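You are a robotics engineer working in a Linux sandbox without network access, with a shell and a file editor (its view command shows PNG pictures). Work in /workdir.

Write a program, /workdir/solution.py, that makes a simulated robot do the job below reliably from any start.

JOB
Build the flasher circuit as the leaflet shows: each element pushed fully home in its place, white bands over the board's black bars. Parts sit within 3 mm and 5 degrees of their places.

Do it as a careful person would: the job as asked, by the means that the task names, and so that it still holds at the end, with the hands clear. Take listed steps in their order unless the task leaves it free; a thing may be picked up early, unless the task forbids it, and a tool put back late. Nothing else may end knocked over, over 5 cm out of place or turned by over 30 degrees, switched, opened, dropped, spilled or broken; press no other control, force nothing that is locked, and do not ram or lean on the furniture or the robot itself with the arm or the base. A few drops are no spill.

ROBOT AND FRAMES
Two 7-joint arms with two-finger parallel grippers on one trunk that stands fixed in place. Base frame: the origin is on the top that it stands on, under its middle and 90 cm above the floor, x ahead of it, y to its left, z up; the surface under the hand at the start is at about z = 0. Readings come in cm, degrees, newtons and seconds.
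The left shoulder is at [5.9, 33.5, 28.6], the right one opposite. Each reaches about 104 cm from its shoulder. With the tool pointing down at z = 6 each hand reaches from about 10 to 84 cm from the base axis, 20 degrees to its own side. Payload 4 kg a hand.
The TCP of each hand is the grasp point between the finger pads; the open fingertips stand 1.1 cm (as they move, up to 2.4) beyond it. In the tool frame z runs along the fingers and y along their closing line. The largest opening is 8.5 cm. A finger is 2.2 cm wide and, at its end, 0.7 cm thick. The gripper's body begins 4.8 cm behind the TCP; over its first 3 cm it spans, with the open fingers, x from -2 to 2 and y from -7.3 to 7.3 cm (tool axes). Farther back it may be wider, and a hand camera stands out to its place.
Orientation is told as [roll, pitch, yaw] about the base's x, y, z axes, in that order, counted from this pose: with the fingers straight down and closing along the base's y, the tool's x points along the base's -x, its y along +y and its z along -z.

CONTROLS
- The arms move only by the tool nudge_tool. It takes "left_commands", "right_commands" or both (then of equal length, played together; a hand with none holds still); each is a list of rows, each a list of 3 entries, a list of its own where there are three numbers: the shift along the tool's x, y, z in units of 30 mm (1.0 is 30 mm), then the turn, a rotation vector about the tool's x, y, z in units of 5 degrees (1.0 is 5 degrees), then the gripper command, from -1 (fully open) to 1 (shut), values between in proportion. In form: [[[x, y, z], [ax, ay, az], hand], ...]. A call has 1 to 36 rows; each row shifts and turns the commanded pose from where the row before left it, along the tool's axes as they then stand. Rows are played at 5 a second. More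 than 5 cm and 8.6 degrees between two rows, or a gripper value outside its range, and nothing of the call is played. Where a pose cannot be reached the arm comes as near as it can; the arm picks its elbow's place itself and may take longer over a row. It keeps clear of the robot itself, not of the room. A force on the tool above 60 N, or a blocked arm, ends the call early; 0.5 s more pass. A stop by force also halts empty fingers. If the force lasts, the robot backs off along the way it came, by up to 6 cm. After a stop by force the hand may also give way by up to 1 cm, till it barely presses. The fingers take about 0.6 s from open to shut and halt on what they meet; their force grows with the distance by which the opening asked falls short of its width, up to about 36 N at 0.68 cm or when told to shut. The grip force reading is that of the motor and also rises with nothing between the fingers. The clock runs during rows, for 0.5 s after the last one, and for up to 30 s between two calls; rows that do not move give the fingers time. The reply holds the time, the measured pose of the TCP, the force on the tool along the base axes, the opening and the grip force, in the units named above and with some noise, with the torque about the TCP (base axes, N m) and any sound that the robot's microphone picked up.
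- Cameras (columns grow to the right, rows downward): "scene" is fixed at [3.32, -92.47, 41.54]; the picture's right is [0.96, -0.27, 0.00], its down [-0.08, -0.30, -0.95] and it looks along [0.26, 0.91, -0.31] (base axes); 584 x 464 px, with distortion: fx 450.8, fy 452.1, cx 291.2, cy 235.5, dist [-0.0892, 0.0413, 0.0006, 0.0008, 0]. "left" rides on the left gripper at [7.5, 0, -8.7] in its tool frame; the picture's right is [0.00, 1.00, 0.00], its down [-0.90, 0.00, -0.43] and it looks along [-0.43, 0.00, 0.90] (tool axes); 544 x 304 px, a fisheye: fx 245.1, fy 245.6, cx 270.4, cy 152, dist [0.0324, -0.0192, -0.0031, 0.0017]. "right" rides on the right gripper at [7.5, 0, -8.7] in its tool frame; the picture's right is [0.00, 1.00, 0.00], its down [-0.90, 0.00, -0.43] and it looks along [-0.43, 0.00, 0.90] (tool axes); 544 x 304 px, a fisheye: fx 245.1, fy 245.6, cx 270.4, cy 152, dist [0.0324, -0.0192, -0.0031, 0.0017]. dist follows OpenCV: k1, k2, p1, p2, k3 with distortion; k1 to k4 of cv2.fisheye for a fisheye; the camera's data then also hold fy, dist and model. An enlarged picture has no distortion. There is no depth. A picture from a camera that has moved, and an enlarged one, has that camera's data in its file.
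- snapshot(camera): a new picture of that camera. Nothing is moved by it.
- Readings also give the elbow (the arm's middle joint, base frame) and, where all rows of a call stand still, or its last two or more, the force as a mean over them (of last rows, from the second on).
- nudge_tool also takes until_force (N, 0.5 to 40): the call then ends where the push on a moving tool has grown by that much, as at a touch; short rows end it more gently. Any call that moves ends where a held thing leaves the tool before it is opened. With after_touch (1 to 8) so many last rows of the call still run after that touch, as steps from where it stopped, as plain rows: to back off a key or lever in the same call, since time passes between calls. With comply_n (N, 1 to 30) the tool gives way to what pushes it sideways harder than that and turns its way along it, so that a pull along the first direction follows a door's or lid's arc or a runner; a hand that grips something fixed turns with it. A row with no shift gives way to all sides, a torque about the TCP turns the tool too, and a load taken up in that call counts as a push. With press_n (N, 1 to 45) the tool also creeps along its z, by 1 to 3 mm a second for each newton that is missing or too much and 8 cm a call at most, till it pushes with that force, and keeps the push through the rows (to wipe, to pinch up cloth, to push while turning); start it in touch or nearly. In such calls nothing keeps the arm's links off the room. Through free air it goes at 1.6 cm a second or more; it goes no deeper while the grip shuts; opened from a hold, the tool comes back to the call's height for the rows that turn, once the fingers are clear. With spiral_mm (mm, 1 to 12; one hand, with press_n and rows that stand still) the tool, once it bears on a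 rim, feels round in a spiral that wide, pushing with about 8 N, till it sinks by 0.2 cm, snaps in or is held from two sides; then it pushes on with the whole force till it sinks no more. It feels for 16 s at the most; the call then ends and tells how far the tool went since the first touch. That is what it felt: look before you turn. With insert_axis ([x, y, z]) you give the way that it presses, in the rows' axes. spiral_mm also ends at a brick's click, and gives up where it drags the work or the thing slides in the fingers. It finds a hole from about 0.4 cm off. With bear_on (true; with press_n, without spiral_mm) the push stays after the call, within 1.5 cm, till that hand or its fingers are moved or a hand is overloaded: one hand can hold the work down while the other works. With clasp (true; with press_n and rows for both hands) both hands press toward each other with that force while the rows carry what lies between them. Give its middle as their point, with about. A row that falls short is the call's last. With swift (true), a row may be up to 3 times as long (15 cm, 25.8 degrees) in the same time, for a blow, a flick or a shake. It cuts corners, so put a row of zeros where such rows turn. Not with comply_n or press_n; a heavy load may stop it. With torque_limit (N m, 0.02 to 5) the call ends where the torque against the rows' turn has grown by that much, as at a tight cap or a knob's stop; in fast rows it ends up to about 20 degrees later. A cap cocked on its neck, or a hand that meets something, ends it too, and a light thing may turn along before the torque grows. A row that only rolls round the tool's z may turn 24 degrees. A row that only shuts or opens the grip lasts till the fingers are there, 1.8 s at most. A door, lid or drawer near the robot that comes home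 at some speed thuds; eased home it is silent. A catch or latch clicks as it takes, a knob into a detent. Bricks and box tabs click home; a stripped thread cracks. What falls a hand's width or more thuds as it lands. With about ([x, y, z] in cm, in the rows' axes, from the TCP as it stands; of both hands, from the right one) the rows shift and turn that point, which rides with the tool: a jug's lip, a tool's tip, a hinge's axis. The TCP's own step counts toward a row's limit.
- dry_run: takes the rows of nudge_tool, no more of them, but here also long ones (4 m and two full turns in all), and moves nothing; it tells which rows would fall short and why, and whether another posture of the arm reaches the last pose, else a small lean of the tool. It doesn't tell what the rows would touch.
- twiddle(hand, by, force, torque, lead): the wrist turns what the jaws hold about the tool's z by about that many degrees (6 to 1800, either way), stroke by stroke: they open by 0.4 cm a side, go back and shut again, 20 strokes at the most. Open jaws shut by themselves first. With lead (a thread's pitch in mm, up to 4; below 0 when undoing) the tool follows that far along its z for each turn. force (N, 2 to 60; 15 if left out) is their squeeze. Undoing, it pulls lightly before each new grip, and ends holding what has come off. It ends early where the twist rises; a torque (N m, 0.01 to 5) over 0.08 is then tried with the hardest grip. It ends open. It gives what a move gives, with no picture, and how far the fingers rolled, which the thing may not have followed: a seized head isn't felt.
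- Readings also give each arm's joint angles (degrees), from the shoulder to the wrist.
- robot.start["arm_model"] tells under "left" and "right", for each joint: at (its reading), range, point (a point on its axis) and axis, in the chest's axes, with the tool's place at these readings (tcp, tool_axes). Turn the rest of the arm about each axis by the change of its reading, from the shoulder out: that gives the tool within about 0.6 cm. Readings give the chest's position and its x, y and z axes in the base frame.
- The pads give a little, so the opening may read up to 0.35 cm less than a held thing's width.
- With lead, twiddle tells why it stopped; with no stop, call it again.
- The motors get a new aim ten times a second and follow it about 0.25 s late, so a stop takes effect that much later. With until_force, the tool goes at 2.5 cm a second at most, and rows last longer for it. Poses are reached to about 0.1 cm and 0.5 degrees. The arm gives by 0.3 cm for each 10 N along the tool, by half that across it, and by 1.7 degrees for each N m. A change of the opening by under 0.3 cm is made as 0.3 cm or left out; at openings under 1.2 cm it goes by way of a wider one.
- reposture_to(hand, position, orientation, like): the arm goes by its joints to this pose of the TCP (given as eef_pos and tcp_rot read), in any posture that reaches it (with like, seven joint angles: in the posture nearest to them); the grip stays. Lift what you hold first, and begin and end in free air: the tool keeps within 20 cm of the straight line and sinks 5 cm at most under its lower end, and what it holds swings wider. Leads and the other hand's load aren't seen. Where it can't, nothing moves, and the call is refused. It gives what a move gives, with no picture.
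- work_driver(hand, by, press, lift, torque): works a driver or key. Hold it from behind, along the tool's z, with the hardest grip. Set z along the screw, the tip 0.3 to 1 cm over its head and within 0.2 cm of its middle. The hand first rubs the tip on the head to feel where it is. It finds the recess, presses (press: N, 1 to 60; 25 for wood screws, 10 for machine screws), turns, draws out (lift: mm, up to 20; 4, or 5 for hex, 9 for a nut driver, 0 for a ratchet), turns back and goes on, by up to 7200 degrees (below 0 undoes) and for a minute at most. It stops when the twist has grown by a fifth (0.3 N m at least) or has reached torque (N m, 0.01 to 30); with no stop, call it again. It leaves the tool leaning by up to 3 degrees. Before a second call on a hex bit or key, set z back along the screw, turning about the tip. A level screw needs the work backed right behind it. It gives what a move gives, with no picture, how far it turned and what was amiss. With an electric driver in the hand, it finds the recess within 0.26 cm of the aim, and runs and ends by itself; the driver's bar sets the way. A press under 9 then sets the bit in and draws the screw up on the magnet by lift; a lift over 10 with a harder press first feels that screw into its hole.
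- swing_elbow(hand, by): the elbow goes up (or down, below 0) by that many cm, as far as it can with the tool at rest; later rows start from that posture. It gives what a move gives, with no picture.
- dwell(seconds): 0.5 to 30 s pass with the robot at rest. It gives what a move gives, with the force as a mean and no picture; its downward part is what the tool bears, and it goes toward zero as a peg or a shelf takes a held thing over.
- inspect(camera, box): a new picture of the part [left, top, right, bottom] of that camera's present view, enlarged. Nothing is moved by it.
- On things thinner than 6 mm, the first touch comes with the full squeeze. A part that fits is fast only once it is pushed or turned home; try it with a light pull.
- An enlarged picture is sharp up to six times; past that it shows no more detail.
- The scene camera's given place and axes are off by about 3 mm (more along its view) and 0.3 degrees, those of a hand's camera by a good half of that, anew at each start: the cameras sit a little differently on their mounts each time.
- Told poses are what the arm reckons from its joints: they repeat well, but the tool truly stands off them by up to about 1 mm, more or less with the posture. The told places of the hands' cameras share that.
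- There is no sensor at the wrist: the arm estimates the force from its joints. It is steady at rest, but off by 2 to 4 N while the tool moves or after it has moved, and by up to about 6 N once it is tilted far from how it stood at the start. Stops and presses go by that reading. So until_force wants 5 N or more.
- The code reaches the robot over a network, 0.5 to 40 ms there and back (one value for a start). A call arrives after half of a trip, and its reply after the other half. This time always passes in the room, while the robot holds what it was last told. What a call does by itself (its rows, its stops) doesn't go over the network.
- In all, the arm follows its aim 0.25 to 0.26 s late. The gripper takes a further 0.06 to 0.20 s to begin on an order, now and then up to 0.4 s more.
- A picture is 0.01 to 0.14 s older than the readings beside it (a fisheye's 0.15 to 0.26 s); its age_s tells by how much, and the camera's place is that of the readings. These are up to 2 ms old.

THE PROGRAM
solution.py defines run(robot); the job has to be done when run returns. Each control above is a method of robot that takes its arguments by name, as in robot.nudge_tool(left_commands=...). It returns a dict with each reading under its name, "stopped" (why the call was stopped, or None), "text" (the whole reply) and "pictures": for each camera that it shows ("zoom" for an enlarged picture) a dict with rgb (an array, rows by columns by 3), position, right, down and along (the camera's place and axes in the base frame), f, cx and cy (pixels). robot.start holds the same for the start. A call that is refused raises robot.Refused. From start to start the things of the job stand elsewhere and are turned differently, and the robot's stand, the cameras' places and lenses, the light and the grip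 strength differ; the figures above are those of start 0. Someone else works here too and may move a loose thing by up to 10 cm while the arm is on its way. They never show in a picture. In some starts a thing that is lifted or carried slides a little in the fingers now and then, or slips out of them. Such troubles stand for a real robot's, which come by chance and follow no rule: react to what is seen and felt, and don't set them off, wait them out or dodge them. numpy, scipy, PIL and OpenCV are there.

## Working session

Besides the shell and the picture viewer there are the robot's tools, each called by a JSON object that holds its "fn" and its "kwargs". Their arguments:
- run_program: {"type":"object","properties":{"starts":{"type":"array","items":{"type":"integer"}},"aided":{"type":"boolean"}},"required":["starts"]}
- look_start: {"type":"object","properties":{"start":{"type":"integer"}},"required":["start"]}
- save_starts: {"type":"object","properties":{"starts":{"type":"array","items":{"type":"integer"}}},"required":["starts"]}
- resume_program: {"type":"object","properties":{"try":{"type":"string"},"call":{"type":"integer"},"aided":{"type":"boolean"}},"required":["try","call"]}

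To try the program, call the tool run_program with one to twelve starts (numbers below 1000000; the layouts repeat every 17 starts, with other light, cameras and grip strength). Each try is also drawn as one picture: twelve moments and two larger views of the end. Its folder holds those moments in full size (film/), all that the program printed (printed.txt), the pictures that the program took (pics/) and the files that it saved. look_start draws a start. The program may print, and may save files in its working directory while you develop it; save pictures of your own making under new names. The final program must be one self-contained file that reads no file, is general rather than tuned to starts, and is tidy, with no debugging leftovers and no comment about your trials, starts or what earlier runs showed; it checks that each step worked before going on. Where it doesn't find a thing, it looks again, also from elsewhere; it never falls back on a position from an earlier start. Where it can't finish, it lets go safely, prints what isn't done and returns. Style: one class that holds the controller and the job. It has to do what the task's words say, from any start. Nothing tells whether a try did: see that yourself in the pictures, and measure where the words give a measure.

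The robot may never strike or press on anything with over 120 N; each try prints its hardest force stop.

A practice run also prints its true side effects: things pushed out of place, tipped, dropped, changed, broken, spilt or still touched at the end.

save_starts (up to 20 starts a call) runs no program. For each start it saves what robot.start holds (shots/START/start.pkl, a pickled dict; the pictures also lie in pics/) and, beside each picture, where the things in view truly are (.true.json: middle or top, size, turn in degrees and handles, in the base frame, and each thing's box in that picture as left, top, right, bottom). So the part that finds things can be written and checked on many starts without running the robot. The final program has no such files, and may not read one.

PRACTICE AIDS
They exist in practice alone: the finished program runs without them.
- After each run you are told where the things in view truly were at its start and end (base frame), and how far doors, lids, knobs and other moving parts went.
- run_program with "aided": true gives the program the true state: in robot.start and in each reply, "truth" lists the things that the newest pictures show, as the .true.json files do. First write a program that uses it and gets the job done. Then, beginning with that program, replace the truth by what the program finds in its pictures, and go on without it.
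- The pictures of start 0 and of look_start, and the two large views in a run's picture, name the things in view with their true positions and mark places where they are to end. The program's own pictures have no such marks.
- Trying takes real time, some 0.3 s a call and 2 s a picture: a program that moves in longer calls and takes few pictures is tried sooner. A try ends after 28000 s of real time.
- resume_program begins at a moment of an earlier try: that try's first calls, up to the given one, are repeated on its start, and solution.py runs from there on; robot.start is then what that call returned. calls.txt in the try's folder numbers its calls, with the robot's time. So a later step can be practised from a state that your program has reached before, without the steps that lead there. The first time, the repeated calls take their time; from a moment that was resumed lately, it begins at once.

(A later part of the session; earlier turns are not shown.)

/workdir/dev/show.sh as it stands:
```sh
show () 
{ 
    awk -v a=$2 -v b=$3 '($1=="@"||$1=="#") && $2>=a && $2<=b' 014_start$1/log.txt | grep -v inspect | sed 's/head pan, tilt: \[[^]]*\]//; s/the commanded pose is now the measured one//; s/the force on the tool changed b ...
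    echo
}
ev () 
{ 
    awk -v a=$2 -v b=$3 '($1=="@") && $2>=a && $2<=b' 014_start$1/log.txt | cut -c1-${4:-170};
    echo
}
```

```bash
cd /workdir; sed -i 's/014_start/${RUN:-015}_start/' dev/show.sh; cat dev/wrap.py; cd runs; . ../dev/show.sh; ev 56 0 5000 200 | grep -v "^$" | tail -150
```

```text
# ---- development wrapper ----
import os, pickle, re, time, traceback
cv2.setNumThreads(1)
np.set_printoptions(precision=2, suppress=True, linewidth=200)
LOG = open('log.txt', 'w', buffering=1)
TRUE = {'plug-in transistor': 'transistor', 'plug-in capacitor': 'capacitor', 'red lamp module': 'red lamp', 'green lamp module': 'green lamp', 'bridging plug': 'link', 'plug-in fuse': 'fuse', 'plug-in diode': 'diode', 'plug-in switch': 'switch'}
RNG = np.random.default_rng(int(os.getcwd().split('start')[-1]))
PLAYS = open('plays.pkl', 'wb')
def log(*a): print(*a, file=LOG)
class Spy:
    def __init__(s, r): s.r = r; s.start = r.start; s.Refused = r.Refused; s.n = 0; s.armed = None; s.injected = -1; s.truth = r.start.get('truth')
    def __getattr__(s, name):
        f = getattr(s.r, name)
        def call(**kw):
            s.n += 1
            if name == 'nudge_tool' and s.armed and len(kw.get(s.armed[0] + '_commands', [])) > 5:
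                key = s.armed[0] + '_commands'; rows = kw[key]; k = RNG.integers(3, min(len(rows), 14)); s.injected = s.n; g = 1 - (s.armed[1] + 1.2) / 4.25
                kw = {key: rows[:k - 2] + [r[:2] + [g] for r in rows[k - 2:k + 1]] + [[[0, 0, 0], [0, 0, 0], g]] * 2 + [[[0, 0, 0], [0, 0, 0], 1.0]] * 5}
                s.armed = None; log('@', s.n, 't0 INJECT drop at row', k, 'of', len(rows))
            s.last = ' '.join(kw)
            try: r = f(**kw)
            except s.Refused as e:
                log('  #', s.n, name, 'REFUSED', str(e)[:300]); raise
            if r.get('truth'): s.truth = r['truth']
            if r.get('time', 0) > LIMIT: raise RuntimeError('time limit')
            if name in ('nudge_tool', 'reposture_to'):
                h = kw.get('hand') or ('left' if 'left_commands' in kw else 'right')
                ex = ' | '.join(l for l in r['text'].split('\n') if not re.match(r'(left_|right_|time|chest|right joints|left joints)', l))
                opt = {k: v for k, v in kw.items() if k not in ('hand', 'position', 'orientation', 'like', 'left_commands', 'right_commands', 'insert_axis')}
                log('  #', s.n, name[:3], h[0], len(kw.get(h + '_commands', [])), opt or '', 't%.1f' % r['time'], r[h + '_eef_pos'], r[h + '_tcp_rot'], 'F', r[h + '_wrist_force'], 'gap', r[h + '_finger_gap'], np.round(r[h + '_joint angles']).astype(int), ex[:330])
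            else: log('  #', s.n, name, kw)
            return r
        return call
class Dev(Flasher):
    def say(s, *a): log('@', s.robot.n, 't%.0f' % s.state['time'], *a)
    def picture(s, *a, **k):
        v = super().picture(*a, **k); v.n = s.robot.n; v.truth = s.robot.truth; return v
    def dump(s, tag, views=(), **extra):
        d = {k: v for k, v in vars(s).items() if k not in ('robot', 'outlines', 'state')}
        d['state'] = {k: v for k, v in s.state.items() if k != 'pictures'}
        vs = [{k: ({} if k == 'maps' else x) for k, x in vars(v).items() if k != 'rgb'} for v in views]
        pickle.dump(dict(self=d, views=vs, **extra), open('%s_%04d.pkl' % (tag, s.robot.n), 'wb'))
    def off(s, kind, pose, views):
        T = [e for v in views for e in (v.truth or []) if TRUE.get(e['name'], e['name']) == kind]
        if not T: return ''
        c = pose[:3, 3] - pose[:3, 2] * (0.5 if 'lamp' in kind else 0.75)
        e = min(T[::-1], key=lambda e: round(float(np.linalg.norm(c - e['centre'])), 0))
        return 'err %s tilt %.0f/%d' % (c - e['centre'], np.degrees(np.arccos(np.clip(pose[2, 2], -1, 1))), e['tilt'])
    def survey(s):
        r = super().survey(); s.say('survey', r, len(s.parts), s.board[:2, 3], s.mount); return r
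    def recognise(s, views, near=None, within=99.0):
        s.dump('recognise', views, near=near, within=within); super().recognise(views, near, within)
        s.say('recognise', near, len(s.parts), ' | '.join('%s %s m%.2f %s' % (p.kind, p.pose[:3, 3].round(1), p.merit, s.off(p.kind, p.pose, views)) for p in s.parts if not p.seated and (p.merit < 0.65 if near is None else length((p.pose[:3, 3] - near)[:2]) < within)))
    def clear_hands(s):
        super().clear_hands(); s.dump('fill')
    def plan_drags(s, part):
        plans = list(itertools.islice(super().plan_drags(part), 25 if s.robot.forced else 3))
        if s.robot.forced: RNG.shuffle(plans)
        for p in plans:
            s.say('dragplan', p.hand, p.move, p.tool[:3, 2], p.tool[:3, 1]); yield p
    def pick(s, part, hands):
        s.robot.forced = RNG.random() < DRAGS and part.pose[2, 3] < 1.5 and len(s.slides(part))
        if s.robot.forced:
            if s.refresh(part, s.look_round(part.pose[:3, 3], 21.0, 6.0)): s.clear_hands(); s.drag(part)
            return None
        return super().pick(part, hands)
    def fill(s, place):
        s.say('FILL', [p is place for p in s.places].index(True), place.kind, 'cpu %.0f' % time.process_time()); return super().fill(place)
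    def drag(s, part):
        s.dump('drag', part=[q is part for q in s.parts].index(True)); s.say('drag', part.pose[:3, 3]); r = super().drag(part); s.say('dragged', r); return r
    def play(s, hand, poses, rest=0, **o):
        q0, a0, n = s.joints(hand), s.aim[hand], s.robot.n; r = super().play(hand, poses, rest, **o)
        if len(poses) >= 2 and s.robot.n > n and not s.state['stopped'] and not s.robot.injected == s.robot.n: pickle.dump((s.robot.n, hand, q0, a0, np.array(poses), s.joints(hand)), PLAYS); PLAYS.flush()
        return r
    def plan_grasp(s, part, hands):
        p = super().plan_grasp(part, hands)
        s.say('plan', part.pose[:3, 3], p and '%s %s cost %.1f open %.1f lean %.0f' % (p.hand, p.use, p.cost, p.opening, np.degrees(np.arccos(min(1, -p.tool[2, 2])))))
        if p is None: s.dump('noplan', part=[q is part for q in s.parts].index(True))
        return p
    def refresh(s, part, views):
        s.dump('refresh', views, part=[q is part for q in s.parts].index(True)); n = s.robot.n; r = super().refresh(part, views)
        s.say('refresh', r, n, part.kind, 'm %.2f top %.2f turn %.2f level %d' % (part.merit, part.top_sure, part.turn_sure, part.level), s.off(part.kind, part.pose, views)); return r
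    def grab(s, part, plan):
        r = super().grab(part, plan); s.say('grab', r, s.gap(plan.hand)); return r
    def gauge(s, hand, views):
        s.dump('gauge', views, hand=hand); p = s.held[hand]; b = p.in_hand; r = super().gauge(hand, views); d = inverse(b) @ p.in_hand
        s.say('gauge', r, len(views), 'm %.2f top %.2f turn %.2f' % (p.merit, p.top_sure, p.turn_sure), 'moved', p.in_hand[:3, 3] - b[:3, 3], Rotation.from_matrix(d[:3, :3]).as_rotvec(degrees=True).round(1), s.off(p.kind, s.tool(hand) @ p.in_hand, views)); return r
    def hand_over(s, g):
        r = super().hand_over(g); s.say('hand_over', r); return r
    def socket_error(s, view, place):
        r = super().socket_error(view, place); s.say('socket', r); return r
    def plug_in(s, hand, place):
        r = super().plug_in(hand, place); s.say('plug_in', r, r and place.part.snapped); return r
    def judge(s, place, views):
        s.dump('judge', views, place=[p is place for p in s.places].index(True)); r = super().judge(place, views); p = place.part
        s.say('judge', r, 'm %.2f h %.2f turn %.2f' % (p.merit, getattr(p, 'height', 9), p.turn_sure), s.off(p.kind, p.pose, views)); return r
    def put_down(s, hand):
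        super().put_down(hand); s.say('put_down', s.tool(hand)[:3, 3])
    def feel_in(s, hand, goal):
        n = s.robot.n; r = super().feel_in(hand, goal); s.say('feel_in', r, 'spiral' * ('spiral' in s.robot.last), 'h %.2f' % (s.tool(hand)[2, 3] - goal[2, 3])); return r
    def look_over(s):
        s.say('look_over'); super().look_over()
    def follow_board(s, hand):
        super().follow_board(hand); s.say('follow_board', s.board[:2, 3])
    def check_board(s):
        s.say('CHECK'); super().check_board()
    def let_go(s, hand):
        s.say('let_go', s.gap(hand), s.tool(hand)[:3, 3]); return super().let_go(hand)
    def travel(s, hand, goal, *a, **k):
        s.robot.armed = (hand, s.gap(hand)) if s.holding(hand) and RNG.random() < DROPS else None
        n = s.robot.n; r = super().travel(hand, goal, *a, **k); s.robot.armed = None
        if not r and s.robot.n > n: s.say('travel failed', hand, goal[:3, 3], s.state['stopped'])
        return r
def run(robot):
    spy = Spy(robot)
    try:
        if RESUME:
            d = pickle.load(open(RESUME, 'rb')); start = robot.start
            spy.start = pickle.load(open(os.path.dirname(RESUME) + '/start.pkl', 'rb')); spy.n = int(RESUME[-8:-4])
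            f = Dev(spy); vars(f).update(d['self']); f.survey = lambda: True
        else:
            pickle.dump(robot.start, open('start.pkl', 'wb')); f = Dev(spy)
        f.build(); f.say('END cpu %.0f' % time.process_time())
    except Exception:
        log(traceback.format_exc()); print(traceback.format_exc()[-600:])
@ 437 t788 plan [49.92  1.11  0.85] left move cost 5.0 open 4.6 lean 0
@ 443 t798 grab True 3.59
@ 446 t805 put_down [ 16.73 -11.64   2.62]
@ 446 t805 let_go 3.59 [ 16.73 -11.64   2.62]
@ 456 t822 recognise [ 16.71 -11.64   1.  ] 16 blue resistor [ 16.8 -11.7   0.8] m0.96 err [ 0.08 -0.03 -0.05] tilt 90/90 | green lamp [ 17.2 -20.5   0.8] m0.83 err [ 0.04 -0.07 -0.05] tilt 90/90
@ 457 t826 FILL 7 blue resistor cpu 37
@ 457 t826 plan [ 16.83 -11.68   0.85] left pass cost 1.2 open 5.0 lean 0
@ 462 t835 refresh True 462 blue resistor m 0.90 top 0.66 turn 1.00 level 1 err [ 0.06 -0.17 -0.05] tilt 90/90
@ 462 t835 plan [ 16.81 -11.82   0.85] left pass cost 1.1 open 5.0 lean 0
@ 469 t844 grab True 3.59
@ 476 t857 gauge True 2 m 0.90 top 0.58 turn 1.00 moved [ 0.26  0.01 -0.01] [-0.2 -0.   0. ] err [ 0.08 -0.05  0.16] tilt 45/45
@ 483 t869 hand_over True
@ 485 t875 gauge True 1 m 0.85 top 0.38 turn 1.00 moved [-0.01  0.02  0.11] [ 0.   0.1 -0. ] err [-0.03  0.05  0.06] tilt 0/0
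@ 485 t875 socket [ 0.04  0.05 -0.  ]
@ 491 t898 feel_in True spiral h 0.52
@ 496 t906 plug_in True True
@ 497 t906 judge home m 0.94 h 0.04 turn 1.00 err [ 0.02 -0.06  0.  ] tilt 0/1
@ 500 t915 FILL 8 green lamp cpu 38
@ 500 t915 plan [ 17.16 -20.49   0.85] left pass cost 1.2 open 5.0 lean 0
@ 505 t924 refresh True 505 green lamp m 0.90 top 0.60 turn 0.80 level 1 err [ 0.07 -0.14 -0.05] tilt 90/90
@ 505 t924 plan [ 17.19 -20.58   0.85] left pass cost 1.0 open 5.0 lean 0
@ 512 t933 grab True 3.59
@ 519 t945 gauge True 2 m 0.89 top 0.90 turn 2.29 moved [ 0.14  0.02 -0.07] [ 2.3 -0.   0.1] err [ 0.11 -0.    0.22] tilt 47/45
@ 526 t957 hand_over True
@ 528 t963 gauge True 1 m 0.82 top 0.68 turn 2.16 moved [-0.03  0.03  0.11] [-0.  -1.1 -0. ] err [-0.03  0.04  0.05] tilt 1/2
@ 528 t963 socket [ 0.04  0.05 -0.  ]
@ 534 t978 feel_in True spiral h 0.59
@ 539 t986 plug_in True True
@ 540 t986 judge home m 0.94 h 0.12 turn 2.32 err [ 0.03 -0.01 -0.05] tilt 0/0
@ 541 t991 FILL 9 red lamp cpu 39
@ 541 t991 plan [38.06 47.42  0.85] left pass cost 1.1 open 5.0 lean 0
@ 546 t996 refresh True 546 red lamp m 0.94 top 0.73 turn 0.00 level 1 err [-0.11 -0.15 -0.05] tilt 90/90
@ 546 t996 plan [38.04 47.41  0.85] left pass cost 1.0 open 5.0 lean 0
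@ 553 t1006 grab True 3.59
@ 558 t1015 gauge True 2 m 0.94 top 0.96 turn 1.66 moved [-0.21 -0.1   0.05] [  -0.     4.5 -179.8] err [-0.02 -0.   -0.05] tilt 42/45
@ 565 t1027 hand_over True
@ 567 t1033 gauge True 1 m 0.82 top 0.68 turn 2.23 moved [ 0.    0.01 -0.02] [-0.  -0.3 -0. ] err [ 0.05  0.09 -0.01] tilt 0/2
@ 567 t1033 socket [ 0.1   0.04 -0.  ]
@ 573 t1057 feel_in True spiral h 0.43
@ 578 t1064 plug_in True True
@ 579 t1064 judge home m 1.07 h 0.25 turn 2.33 err [ 0.   -0.01 -0.05] tilt 0/1
@ 581 t1071 FILL 10 link cpu 40
@ 581 t1071 plan [31.86 39.    0.85] left move cost 6.1 open 4.6 lean 0
@ 586 t1077 refresh True 586 link m 0.90 top 0.69 turn 1.00 level 0 err [-0.17 -0.1  -0.11] tilt 79/90
@ 586 t1077 plan [31.79 39.02  0.93] left move cost 6.1 open 4.6 lean 11
@ 593 t1087 grab True 3.63
@ 596 t1095 put_down [ 16.51 -11.4    3.26]
@ 596 t1095 let_go 3.63 [ 16.51 -11.4    3.26]
@ 606 t1113 recognise [ 16.19 -11.8    1.  ] 16 link [ 16.4 -11.5   0.8] m0.80 err [ 0.05 -0.06 -0.05] tilt 90/90
@ 609 t1123 FILL 10 link cpu 42
@ 609 t1123 plan [15.75  2.47  0.85] right pass cost 1.6 open 5.0 lean 0
@ 614 t1129 refresh True 614 link m 0.74 top 0.62 turn 1.00 level 1 err [ 0.09 -0.01 -0.05] tilt 90/90
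@ 614 t1129 plan [15.82  2.65  0.85] right pass cost 1.5 open 5.0 lean 0
@ 620 t1138 grab True 3.59
@ 627 t1151 gauge True 2 m 0.68 top 0.71 turn 1.00 moved [ 0.09  0.02 -0.06] [-2.2  0.1  0.2] err [-0.03 -0.15  0.  ] tilt 47/45
@ 634 t1163 hand_over True
@ 636 t1169 gauge True 1 m 0.60 top 0.34 turn 1.00 moved [ 0.19 -0.05 -0.  ] [0.  0.3 0. ] err [-0.09 -0.02 -0.11] tilt 0/2
@ 636 t1169 socket [-0.13 -0.08 -0.  ]
@ 642 t1180 feel_in True spiral h 0.34
@ 647 t1187 plug_in True True
@ 648 t1187 judge home m 0.75 h -0.08 turn 1.00 err [ 0.01 -0.07 -0.  ] tilt 0/0
@ 649 t1193 FILL 11 link cpu 43
@ 649 t1193 plan [ 16.37 -11.53   0.85] left pass cost 1.6 open 5.0 lean 0
@ 654 t1200 refresh True 654 link m 0.81 top 0.52 turn 1.00 level 1 err [ 0.04 -0.18 -0.05] tilt 90/90
@ 654 t1200 plan [ 16.38 -11.67   0.85] left pass cost 1.5 open 5.0 lean 0
@ 660 t1209 grab True 3.59
@ 667 t1221 gauge True 2 m 0.65 top 0.52 turn 1.00 moved [ 0.05 -0.08 -0.06] [-2.1  0.3 -0. ] err [ 0.15 -0.04  0.21] tilt 47/45
@ 673 t1232 hand_over True
@ 675 t1238 gauge True 1 m 0.59 top 0.52 turn 1.00 moved [-0.09 -0.03  0.06] [-0.   0.3  0. ] err [-0.03 -0.09  0.12] tilt 0/2
@ 675 t1238 socket [ 0.06  0.08 -0.  ]
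@ 681 t1251 feel_in True spiral h 0.60
@ 686 t1258 plug_in True True
@ 687 t1258 judge home m 0.86 h 0.07 turn 1.00 err [ 0.02 -0.07 -0.  ] tilt 0/0
@ 688 t1264 FILL 12 link cpu 45
@ 688 t1264 plan [ 44.79 -21.52   0.85] right pass cost 2.0 open 5.0 lean 0
@ 693 t1270 refresh True 693 link m 0.99 top 0.22 turn 1.00 level 0 err [ 0.13 -0.31  0.17] tilt 108/90
@ 693 t1270 plan [ 44.93 -21.8    0.83] right pass cost 2.0 open 5.0 lean 8
@ 700 t1280 grab True 3.74
@ 705 t1288 gauge True 2 m 0.61 top 0.36 turn 1.00 moved [ 0.42  0.   -0.19] [19.5 -0.2  0.4] err [ 0.04 -0.08  0.09] tilt 33/34
@ 712 t1300 hand_over True
@ 716 t1312 gauge True 1 m 0.58 top 0.31 turn 1.00 moved [ 0.02 -0.07 -0.04] [0.1 0.4 0. ] err [-0.01  0.01  0.08] tilt 0/1
@ 716 t1312 socket [-0.08 -0.02  0.  ]
@ 720 t1320 feel_in True spiral h 0.56
@ 725 t1327 plug_in True True
@ 726 t1327 judge home m 0.80 h 0.03 turn 1.00 err [-0.   -0.08 -0.  ] tilt 0/0
@ 727 t1331 FILL 13 switch cpu 46
@ 727 t1331 plan [57.56 39.94  0.85] left pass cost 1.1 open 5.0 lean 0
@ 732 t1336 refresh True 732 switch m 0.85 top 0.80 turn 1.00 level 1 err [-0.18 -0.01 -0.05] tilt 90/90
@ 732 t1336 plan [57.53 40.03  0.85] left pass cost 1.0 open 5.0 lean 0
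@ 739 t1346 grab True 3.59
@ 747 t1362 gauge True 2 m 0.70 top 0.60 turn 1.00 moved [0.35 0.03 0.08] [-2.4  0.1  0.3] err [ 0.08 -0.07  0.02] tilt 43/45
@ 754 t1375 hand_over True
@ 756 t1381 gauge True 1 m 0.53 top 0.45 turn 1.00 moved [-0.03  0.04  0.13] [ 0. -0.  0.] err [0.1  0.07 0.03] tilt 0/2
@ 756 t1381 socket [ 0.1   0.06 -0.  ]
@ 762 t1391 feel_in True spiral h 0.49
@ 768 t1400 plug_in True True
@ 769 t1400 judge gone m 0.59 h 0.14 turn 1.00 err [-0.01 -0.06  0.  ] tilt 0/0
@ 776 t1415 judge home m 0.63 h -0.15 turn 1.00 err [-0.01 -0.06  0.  ] tilt 0/0
@ 777 t1420 FILL 14 diode cpu 47
@ 777 t1420 plan [49.49 -4.62  0.85] left pass cost 1.2 open 5.0 lean 0
@ 782 t1428 refresh True 782 diode m 0.93 top 0.84 turn 1.16 level 1 err [ 0.04 -0.1  -0.05] tilt 90/90
@ 782 t1428 plan [49.49 -4.61  0.85] left pass cost 1.0 open 5.0 lean 0
@ 788 t1437 grab True 3.59
@ 793 t1445 gauge True 2 m 0.91 top 0.86 turn 2.36 moved [0.12 0.02 0.05] [-3.1  0.1  0.2] err [ 0.08 -0.07  0.01] tilt 42/45
@ 800 t1457 hand_over True
@ 802 t1460 gauge True 1 m 0.81 top 0.76 turn 2.19 moved [0.02 0.02 0.08] [ 0. -1. -0.] err [0.1  0.01 0.06] tilt 1/2
@ 802 t1460 socket [ 0.05 -0.01  0.  ]
@ 808 t1484 feel_in True spiral h 0.49
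@ 813 t1491 plug_in True False
@ 814 t1491 judge high m 0.99 h 0.59 turn 1.67 err [-0.01 -0.06 -0.6 ] tilt 0/1
@ 821 t1507 judge high m 1.04 h 0.55 turn 2.50 err [-0.01 -0.06 -0.6 ] tilt 0/1
@ 836 t1542 judge home m 1.00 h -0.06 turn 2.42 err [-0.01 -0.06  0.  ] tilt 0/0
@ 837 t1546 FILL 15 fuse cpu 49
@ 837 t1546 plan [50.37 24.48  0.85] right move cost 5.3 open 5.4 lean 0
@ 842 t1555 refresh True 842 fuse m 0.84 top 0.88 turn 1.00 level 1 err [ 0.12  0.03 -0.05] tilt 90/90
@ 842 t1555 plan [50.5  24.57  0.85] right move cost 5.1 open 5.4 lean 0
@ 849 t1565 grab True 4.0
@ 852 t1572 put_down [16.69 10.48  2.58]
@ 852 t1572 let_go 4.0 [16.69 10.48  2.58]
@ 864 t1595 recognise [16.78 11.22  1.  ] 16 fuse [16.6 10.8  0.8] m0.95 err [-0.05 -0.35 -0.05] tilt 90/90
@ 867 t1604 FILL 15 fuse cpu 51
@ 867 t1604 plan [16.62 10.8   0.85] right pass cost 1.1 open 5.0 lean 0
@ 872 t1611 refresh True 872 fuse m 0.87 top 0.76 turn 1.00 level 1 err [ 0.1  -0.09 -0.05] tilt 90/90
@ 872 t1611 plan [16.77 11.06  0.85] right pass cost 1.0 open 5.0 lean 0
@ 879 t1620 grab True 3.59
@ 886 t1635 gauge True 2 m 0.92 top 0.61 turn 1.00 moved [ 0.05  0.08 -0.09] [1.9 0.2 0. ] err [ 0.13 -0.07  0.09] tilt 47/45
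@ 893 t1647 hand_over True
@ 895 t1653 gauge True 1 m 0.84 top 0.38 turn 1.00 moved [ 0.11 -0.11  0.05] [-0.   0.4  0. ] err [-0.14 -0.06 -0.05] tilt 1/1
@ 895 t1653 socket [-0.06 -0.08  0.  ]
@ 899 t1664 feel_in True spiral h 0.48
@ 904 t1671 plug_in True True
@ 905 t1671 judge home m 1.06 h 0.10 turn 1.00 err [-0.01 -0.07  0.  ] tilt 0/1
@ 906 t1677 CHECK
@ 912 t1687 judge home m 1.03 h 0.01 turn 1.37 err [ 0.03 -0.07  0.  ] tilt 0/0
@ 912 t1687 judge home m 1.00 h 0.09 turn 2.49 err [ 0.02 -0.07  0.  ] tilt 0/0
@ 912 t1687 judge home m 1.01 h 0.06 turn 1.00 err [ 0.03 -0.01  0.  ] tilt 0/0
@ 912 t1687 judge home m 1.04 h -0.05 turn 1.00 err [ 0.01 -0.06  0.  ] tilt 0/0
@ 912 t1687 judge home m 1.02 h -0.02 turn 1.00 err [ 0.02 -0.06  0.  ] tilt 0/0
@ 912 t1687 judge home m 1.06 h 0.05 turn 2.48 err [ 0.03 -0.01 -0.05] tilt 0/0
@ 912 t1687 judge home m 0.74 h -0.08 turn 1.00 err [ 0.01 -0.07 -0.  ] tilt 0/0
@ 912 t1687 judge home m 0.77 h -0.00 turn 1.00 err [ 0.02 -0.07 -0.  ] tilt 0/0
@ 918 t1695 judge home m 0.67 h -0.16 turn 0.10 err [ 0.1  -0.07 -1.4 ] tilt 0/180
@ 918 t1695 judge home m 0.92 h 0.04 turn 2.20 err [ 0.01 -0.07  0.  ] tilt 0/0
@ 918 t1695 judge home m 0.99 h 0.06 turn 1.00 err [ 0.   -0.01  0.  ] tilt 0/0
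@ 918 t1695 judge home m 0.99 h -0.00 turn 2.50 err [ 0.   -0.01 -0.05] tilt 0/0
@ 918 t1695 judge home m 0.76 h -0.04 turn 1.00 err [-0.   -0.08 -0.  ] tilt 0/0
@ 918 t1695 judge home m 0.66 h -0.21 turn 1.00 err [-0.01 -0.06  0.  ] tilt 0/0
@ 918 t1695 judge home m 0.95 h -0.05 turn 2.49 err [-0.01 -0.06  0.  ] tilt 0/0
@ 918 t1695 judge home m 1.03 h -0.02 turn 1.00 err [-0.01 -0.07  0.  ] tilt 0/1
@ 919 t1699 END cpu 54
```

```bash
cd /workdir/runs; . ../dev/show.sh; ev 56 0 260 220 | grep -v "^$" | head -90
```

```text
@ 69 t92 recognise None 16 
@ 69 t92 survey True 16 [34.71  8.43] {'left': array([ 0.18,  0.03,  0.03, -0.  , -0.  , -0.  , -0.  ]), 'right': array([-0.06,  0.08,  0.23, -0.  ,  0.  , -0.  , -0.  ])}
@ 70 t112 FILL 0 transistor cpu 19
@ 70 t112 plan [45.54 34.38  2.75] left plug cost 0.2 open 5.0 lean 0
@ 75 t118 refresh True 75 transistor m 1.29 top 0.38 turn 0.81 level 1 err [-0.04 -0.14  0.  ] tilt 0/0
@ 75 t118 plan [45.46 34.16  3.25] left plug cost 0.0 open 5.0 lean 0
@ 81 t127 grab True 3.59
@ 82 t0 INJECT drop at row 13 of 15
@ 82 t132 travel failed left [31.65 16.43 11.83] None
@ 82 t132 plug_in False False
@ 82 t132 let_go 0.0 [31.69 16.37 11.9 ]
@ 90 t142 recognise [31.74 16.37  1.  ] 16 transistor [24.7 20.1  3.6] m0.77 err [ 0.04 -0.23 -1.5 ] tilt 0/180
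@ 91 t149 FILL 0 transistor cpu 22
@ 91 t149 plan [24.74 20.07  3.65] right plug cost 0.2 open 5.0 lean 0
@ 96 t157 refresh True 96 transistor m 0.83 top 0.09 turn 0.08 level 1 err [ 0.08 -0.   -1.5 ] tilt 0/180
@ 96 t157 plan [24.78 20.3   3.65] right plug cost 0.0 open 5.0 lean 0
@ 102 t166 grab True 3.59
@ 104 t168 gauge True 1 m 0.72 top 0.28 turn 0.12 moved [-0.05  0.01  0.05] [-0.   0.9  0. ] err [ 0.2   0.01 -1.59] tilt 1/180
@ 104 t168 socket [ 0.11  0.07 -0.  ]
@ 106 t169 gauge True 1 m 0.72 top 0.27 turn 0.15 moved [0.02 0.02 0.  ] [-0.   0.4  0. ] err [ 0.16  0.01 -1.53] tilt 0/179
@ 106 t169 socket [ 0.09  0.07 -0.  ]
@ 108 t170 gauge True 1 m 0.69 top 0.27 turn 0.17 moved [ 0.01 -0.   -0.  ] [ 0.   0.2 -0. ] err [ 0.21  0.04 -1.6 ] tilt 0/179
@ 108 t170 socket [ 0.09  0.09 -0.  ]
@ 110 t172 gauge True 1 m 0.67 top 0.26 turn 0.18 moved [-0.04  0.    0.02] [0. 0. 0.] err [ 0.18  0.08 -1.57] tilt 0/179
@ 110 t172 socket [ 0.11  0.08 -0.  ]
@ 115 t178 feel_in True  h 0.66
@ 120 t186 plug_in True False
@ 121 t186 judge home m 0.82 h -0.17 turn 0.10 err [ 0.1  -0.07 -1.4 ] tilt 0/180
@ 122 t192 FILL 1 transistor cpu 24
@ 122 t192 plan [ 56.3  -16.51   2.75] left plug cost 0.2 open 5.0 lean 0
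@ 127 t200 refresh True 127 transistor m 1.25 top 0.66 turn 0.76 level 1 err [ 0.01 -0.05  0.  ] tilt 0/0
@ 127 t200 plan [ 56.31 -16.65   2.75] left plug cost 0.0 open 5.0 lean 0
@ 134 t209 grab False 5.03
@ 135 t215 FILL 1 transistor cpu 24
@ 135 t215 plan [ 56.31 -16.65   2.75] left plug cost 1.9 open 5.0 lean 0
@ 147 t235 recognise [ 56.31 -16.65   1.  ] 16 transistor [ 55.2 -22.4   2.8] m1.13 err [0.01 0.02 0.  ] tilt 0/0 | diode [49.5 -4.6  0.8] m0.98 err [ 0.03 -0.09 -0.05] tilt 90/90 | link [ 44.8 -21.5   0.8] m0.80 err [ 0
@ 147 t235 refresh False 140 transistor m 1.25 top 0.66 turn 0.76 level 1 err [1.11 5.75 0.  ] tilt 0/0
@ 148 t238 FILL 1 transistor cpu 25
@ 148 t238 plan [ 55.21 -22.38   2.75] right plug cost 0.1 open 5.0 lean 0
@ 153 t243 refresh True 153 transistor m 1.14 top 0.70 turn 0.71 level 1 err [ 0.08 -0.03  0.  ] tilt 0/0
@ 153 t243 plan [ 55.28 -22.43   2.75] right plug cost 0.0 open 5.0 lean 0
@ 159 t252 grab True 3.59
@ 161 t258 gauge True 1 m 1.15 top 0.76 turn 1.27 moved [-0.19  0.01  0.12] [-0.  -0.5 -0. ] err [ 0.18  0.04 -0.12] tilt 1/0
@ 161 t258 socket [ 0.05  0.08 -0.  ]
@ 167 t282 feel_in True spiral h 0.41
@ 172 t289 plug_in True True
@ 173 t289 judge home m 1.24 h -0.18 turn 1.37 err [ 0.03 -0.07  0.  ] tilt 0/0
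@ 174 t295 FILL 2 capacitor cpu 26
@ 174 t295 plan [39.66 39.77  0.85] left pass cost 1.2 open 5.0 lean 0
@ 179 t300 refresh True 179 capacitor m 0.87 top 0.93 turn 0.46 level 1 err [-0.11 -0.05 -0.05] tilt 90/90
@ 179 t300 plan [39.64 39.75  0.85] left pass cost 1.0 open 5.0 lean 0
@ 186 t310 grab True 3.59
@ 194 t328 gauge True 2 m 0.92 top 0.92 turn 2.12 moved [0.39 0.04 0.07] [-3.7 -0.  -0.2] err [ 0.06 -0.14 -0.01] tilt 41/45
@ 201 t340 hand_over True
@ 203 t344 gauge True 1 m 0.89 top 0.77 turn 2.19 moved [-0.   -0.02  0.06] [ 0.  -1.2  0. ] err [ 0.03 -0.03  0.07] tilt 1/2
@ 203 t344 socket [ 0.    0.09 -0.  ]
@ 209 t355 feel_in True spiral h 0.59
@ 214 t362 plug_in True True
@ 215 t362 judge home m 0.95 h 0.17 turn 2.32 err [ 0.01 -0.07  0.  ] tilt 0/0
@ 216 t366 FILL 3 capacitor cpu 27
@ 216 t366 plan [ 29.59 -21.18   0.85] left pass cost 1.7 open 5.0 lean 0
@ 221 t373 refresh True 221 capacitor m 0.92 top 1.01 turn 0.00 level 1 err [ 0.06 -0.24 -0.05] tilt 90/90
@ 221 t373 plan [ 29.58 -21.2    0.85] left pass cost 1.5 open 5.0 lean 0
@ 228 t383 grab True 3.59
@ 233 t392 gauge True 2 m 0.90 top 0.85 turn 1.58 moved [-0.25 -0.06  0.04] [   0.     5.  -179.8] err [-0.02  0.03 -0.06] tilt 42/45
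@ 240 t405 hand_over True
@ 242 t408 gauge True 1 m 0.86 top 0.79 turn 2.27 moved [-0.04  0.07 -0.01] [ 0.  -0.9 -0. ] err [ 0.14 -0.1  -0.06] tilt 1/1
@ 242 t408 socket [ 0.03 -0.01 -0.  ]
@ 248 t424 feel_in True spiral h 0.47
@ 253 t431 plug_in True True
@ 254 t431 judge home m 0.95 h 0.08 turn 2.33 err [ 0.02 -0.07  0.  ] tilt 0/0
@ 255 t435 FILL 4 yellow resistor cpu 28
@ 255 t435 plan [49.18 17.33  0.85] right pass cost 1.1 open 5.0 lean 0
@ 260 t441 refresh True 260 yellow resistor m 0.90 top 0.83 turn 1.00 level 1 err [-0.04 -0.07 -0.05] tilt 90/90
@ 260 t441 plan [49.31 17.4   0.85] right pass cost 1.0 open 5.0 lean 0
```

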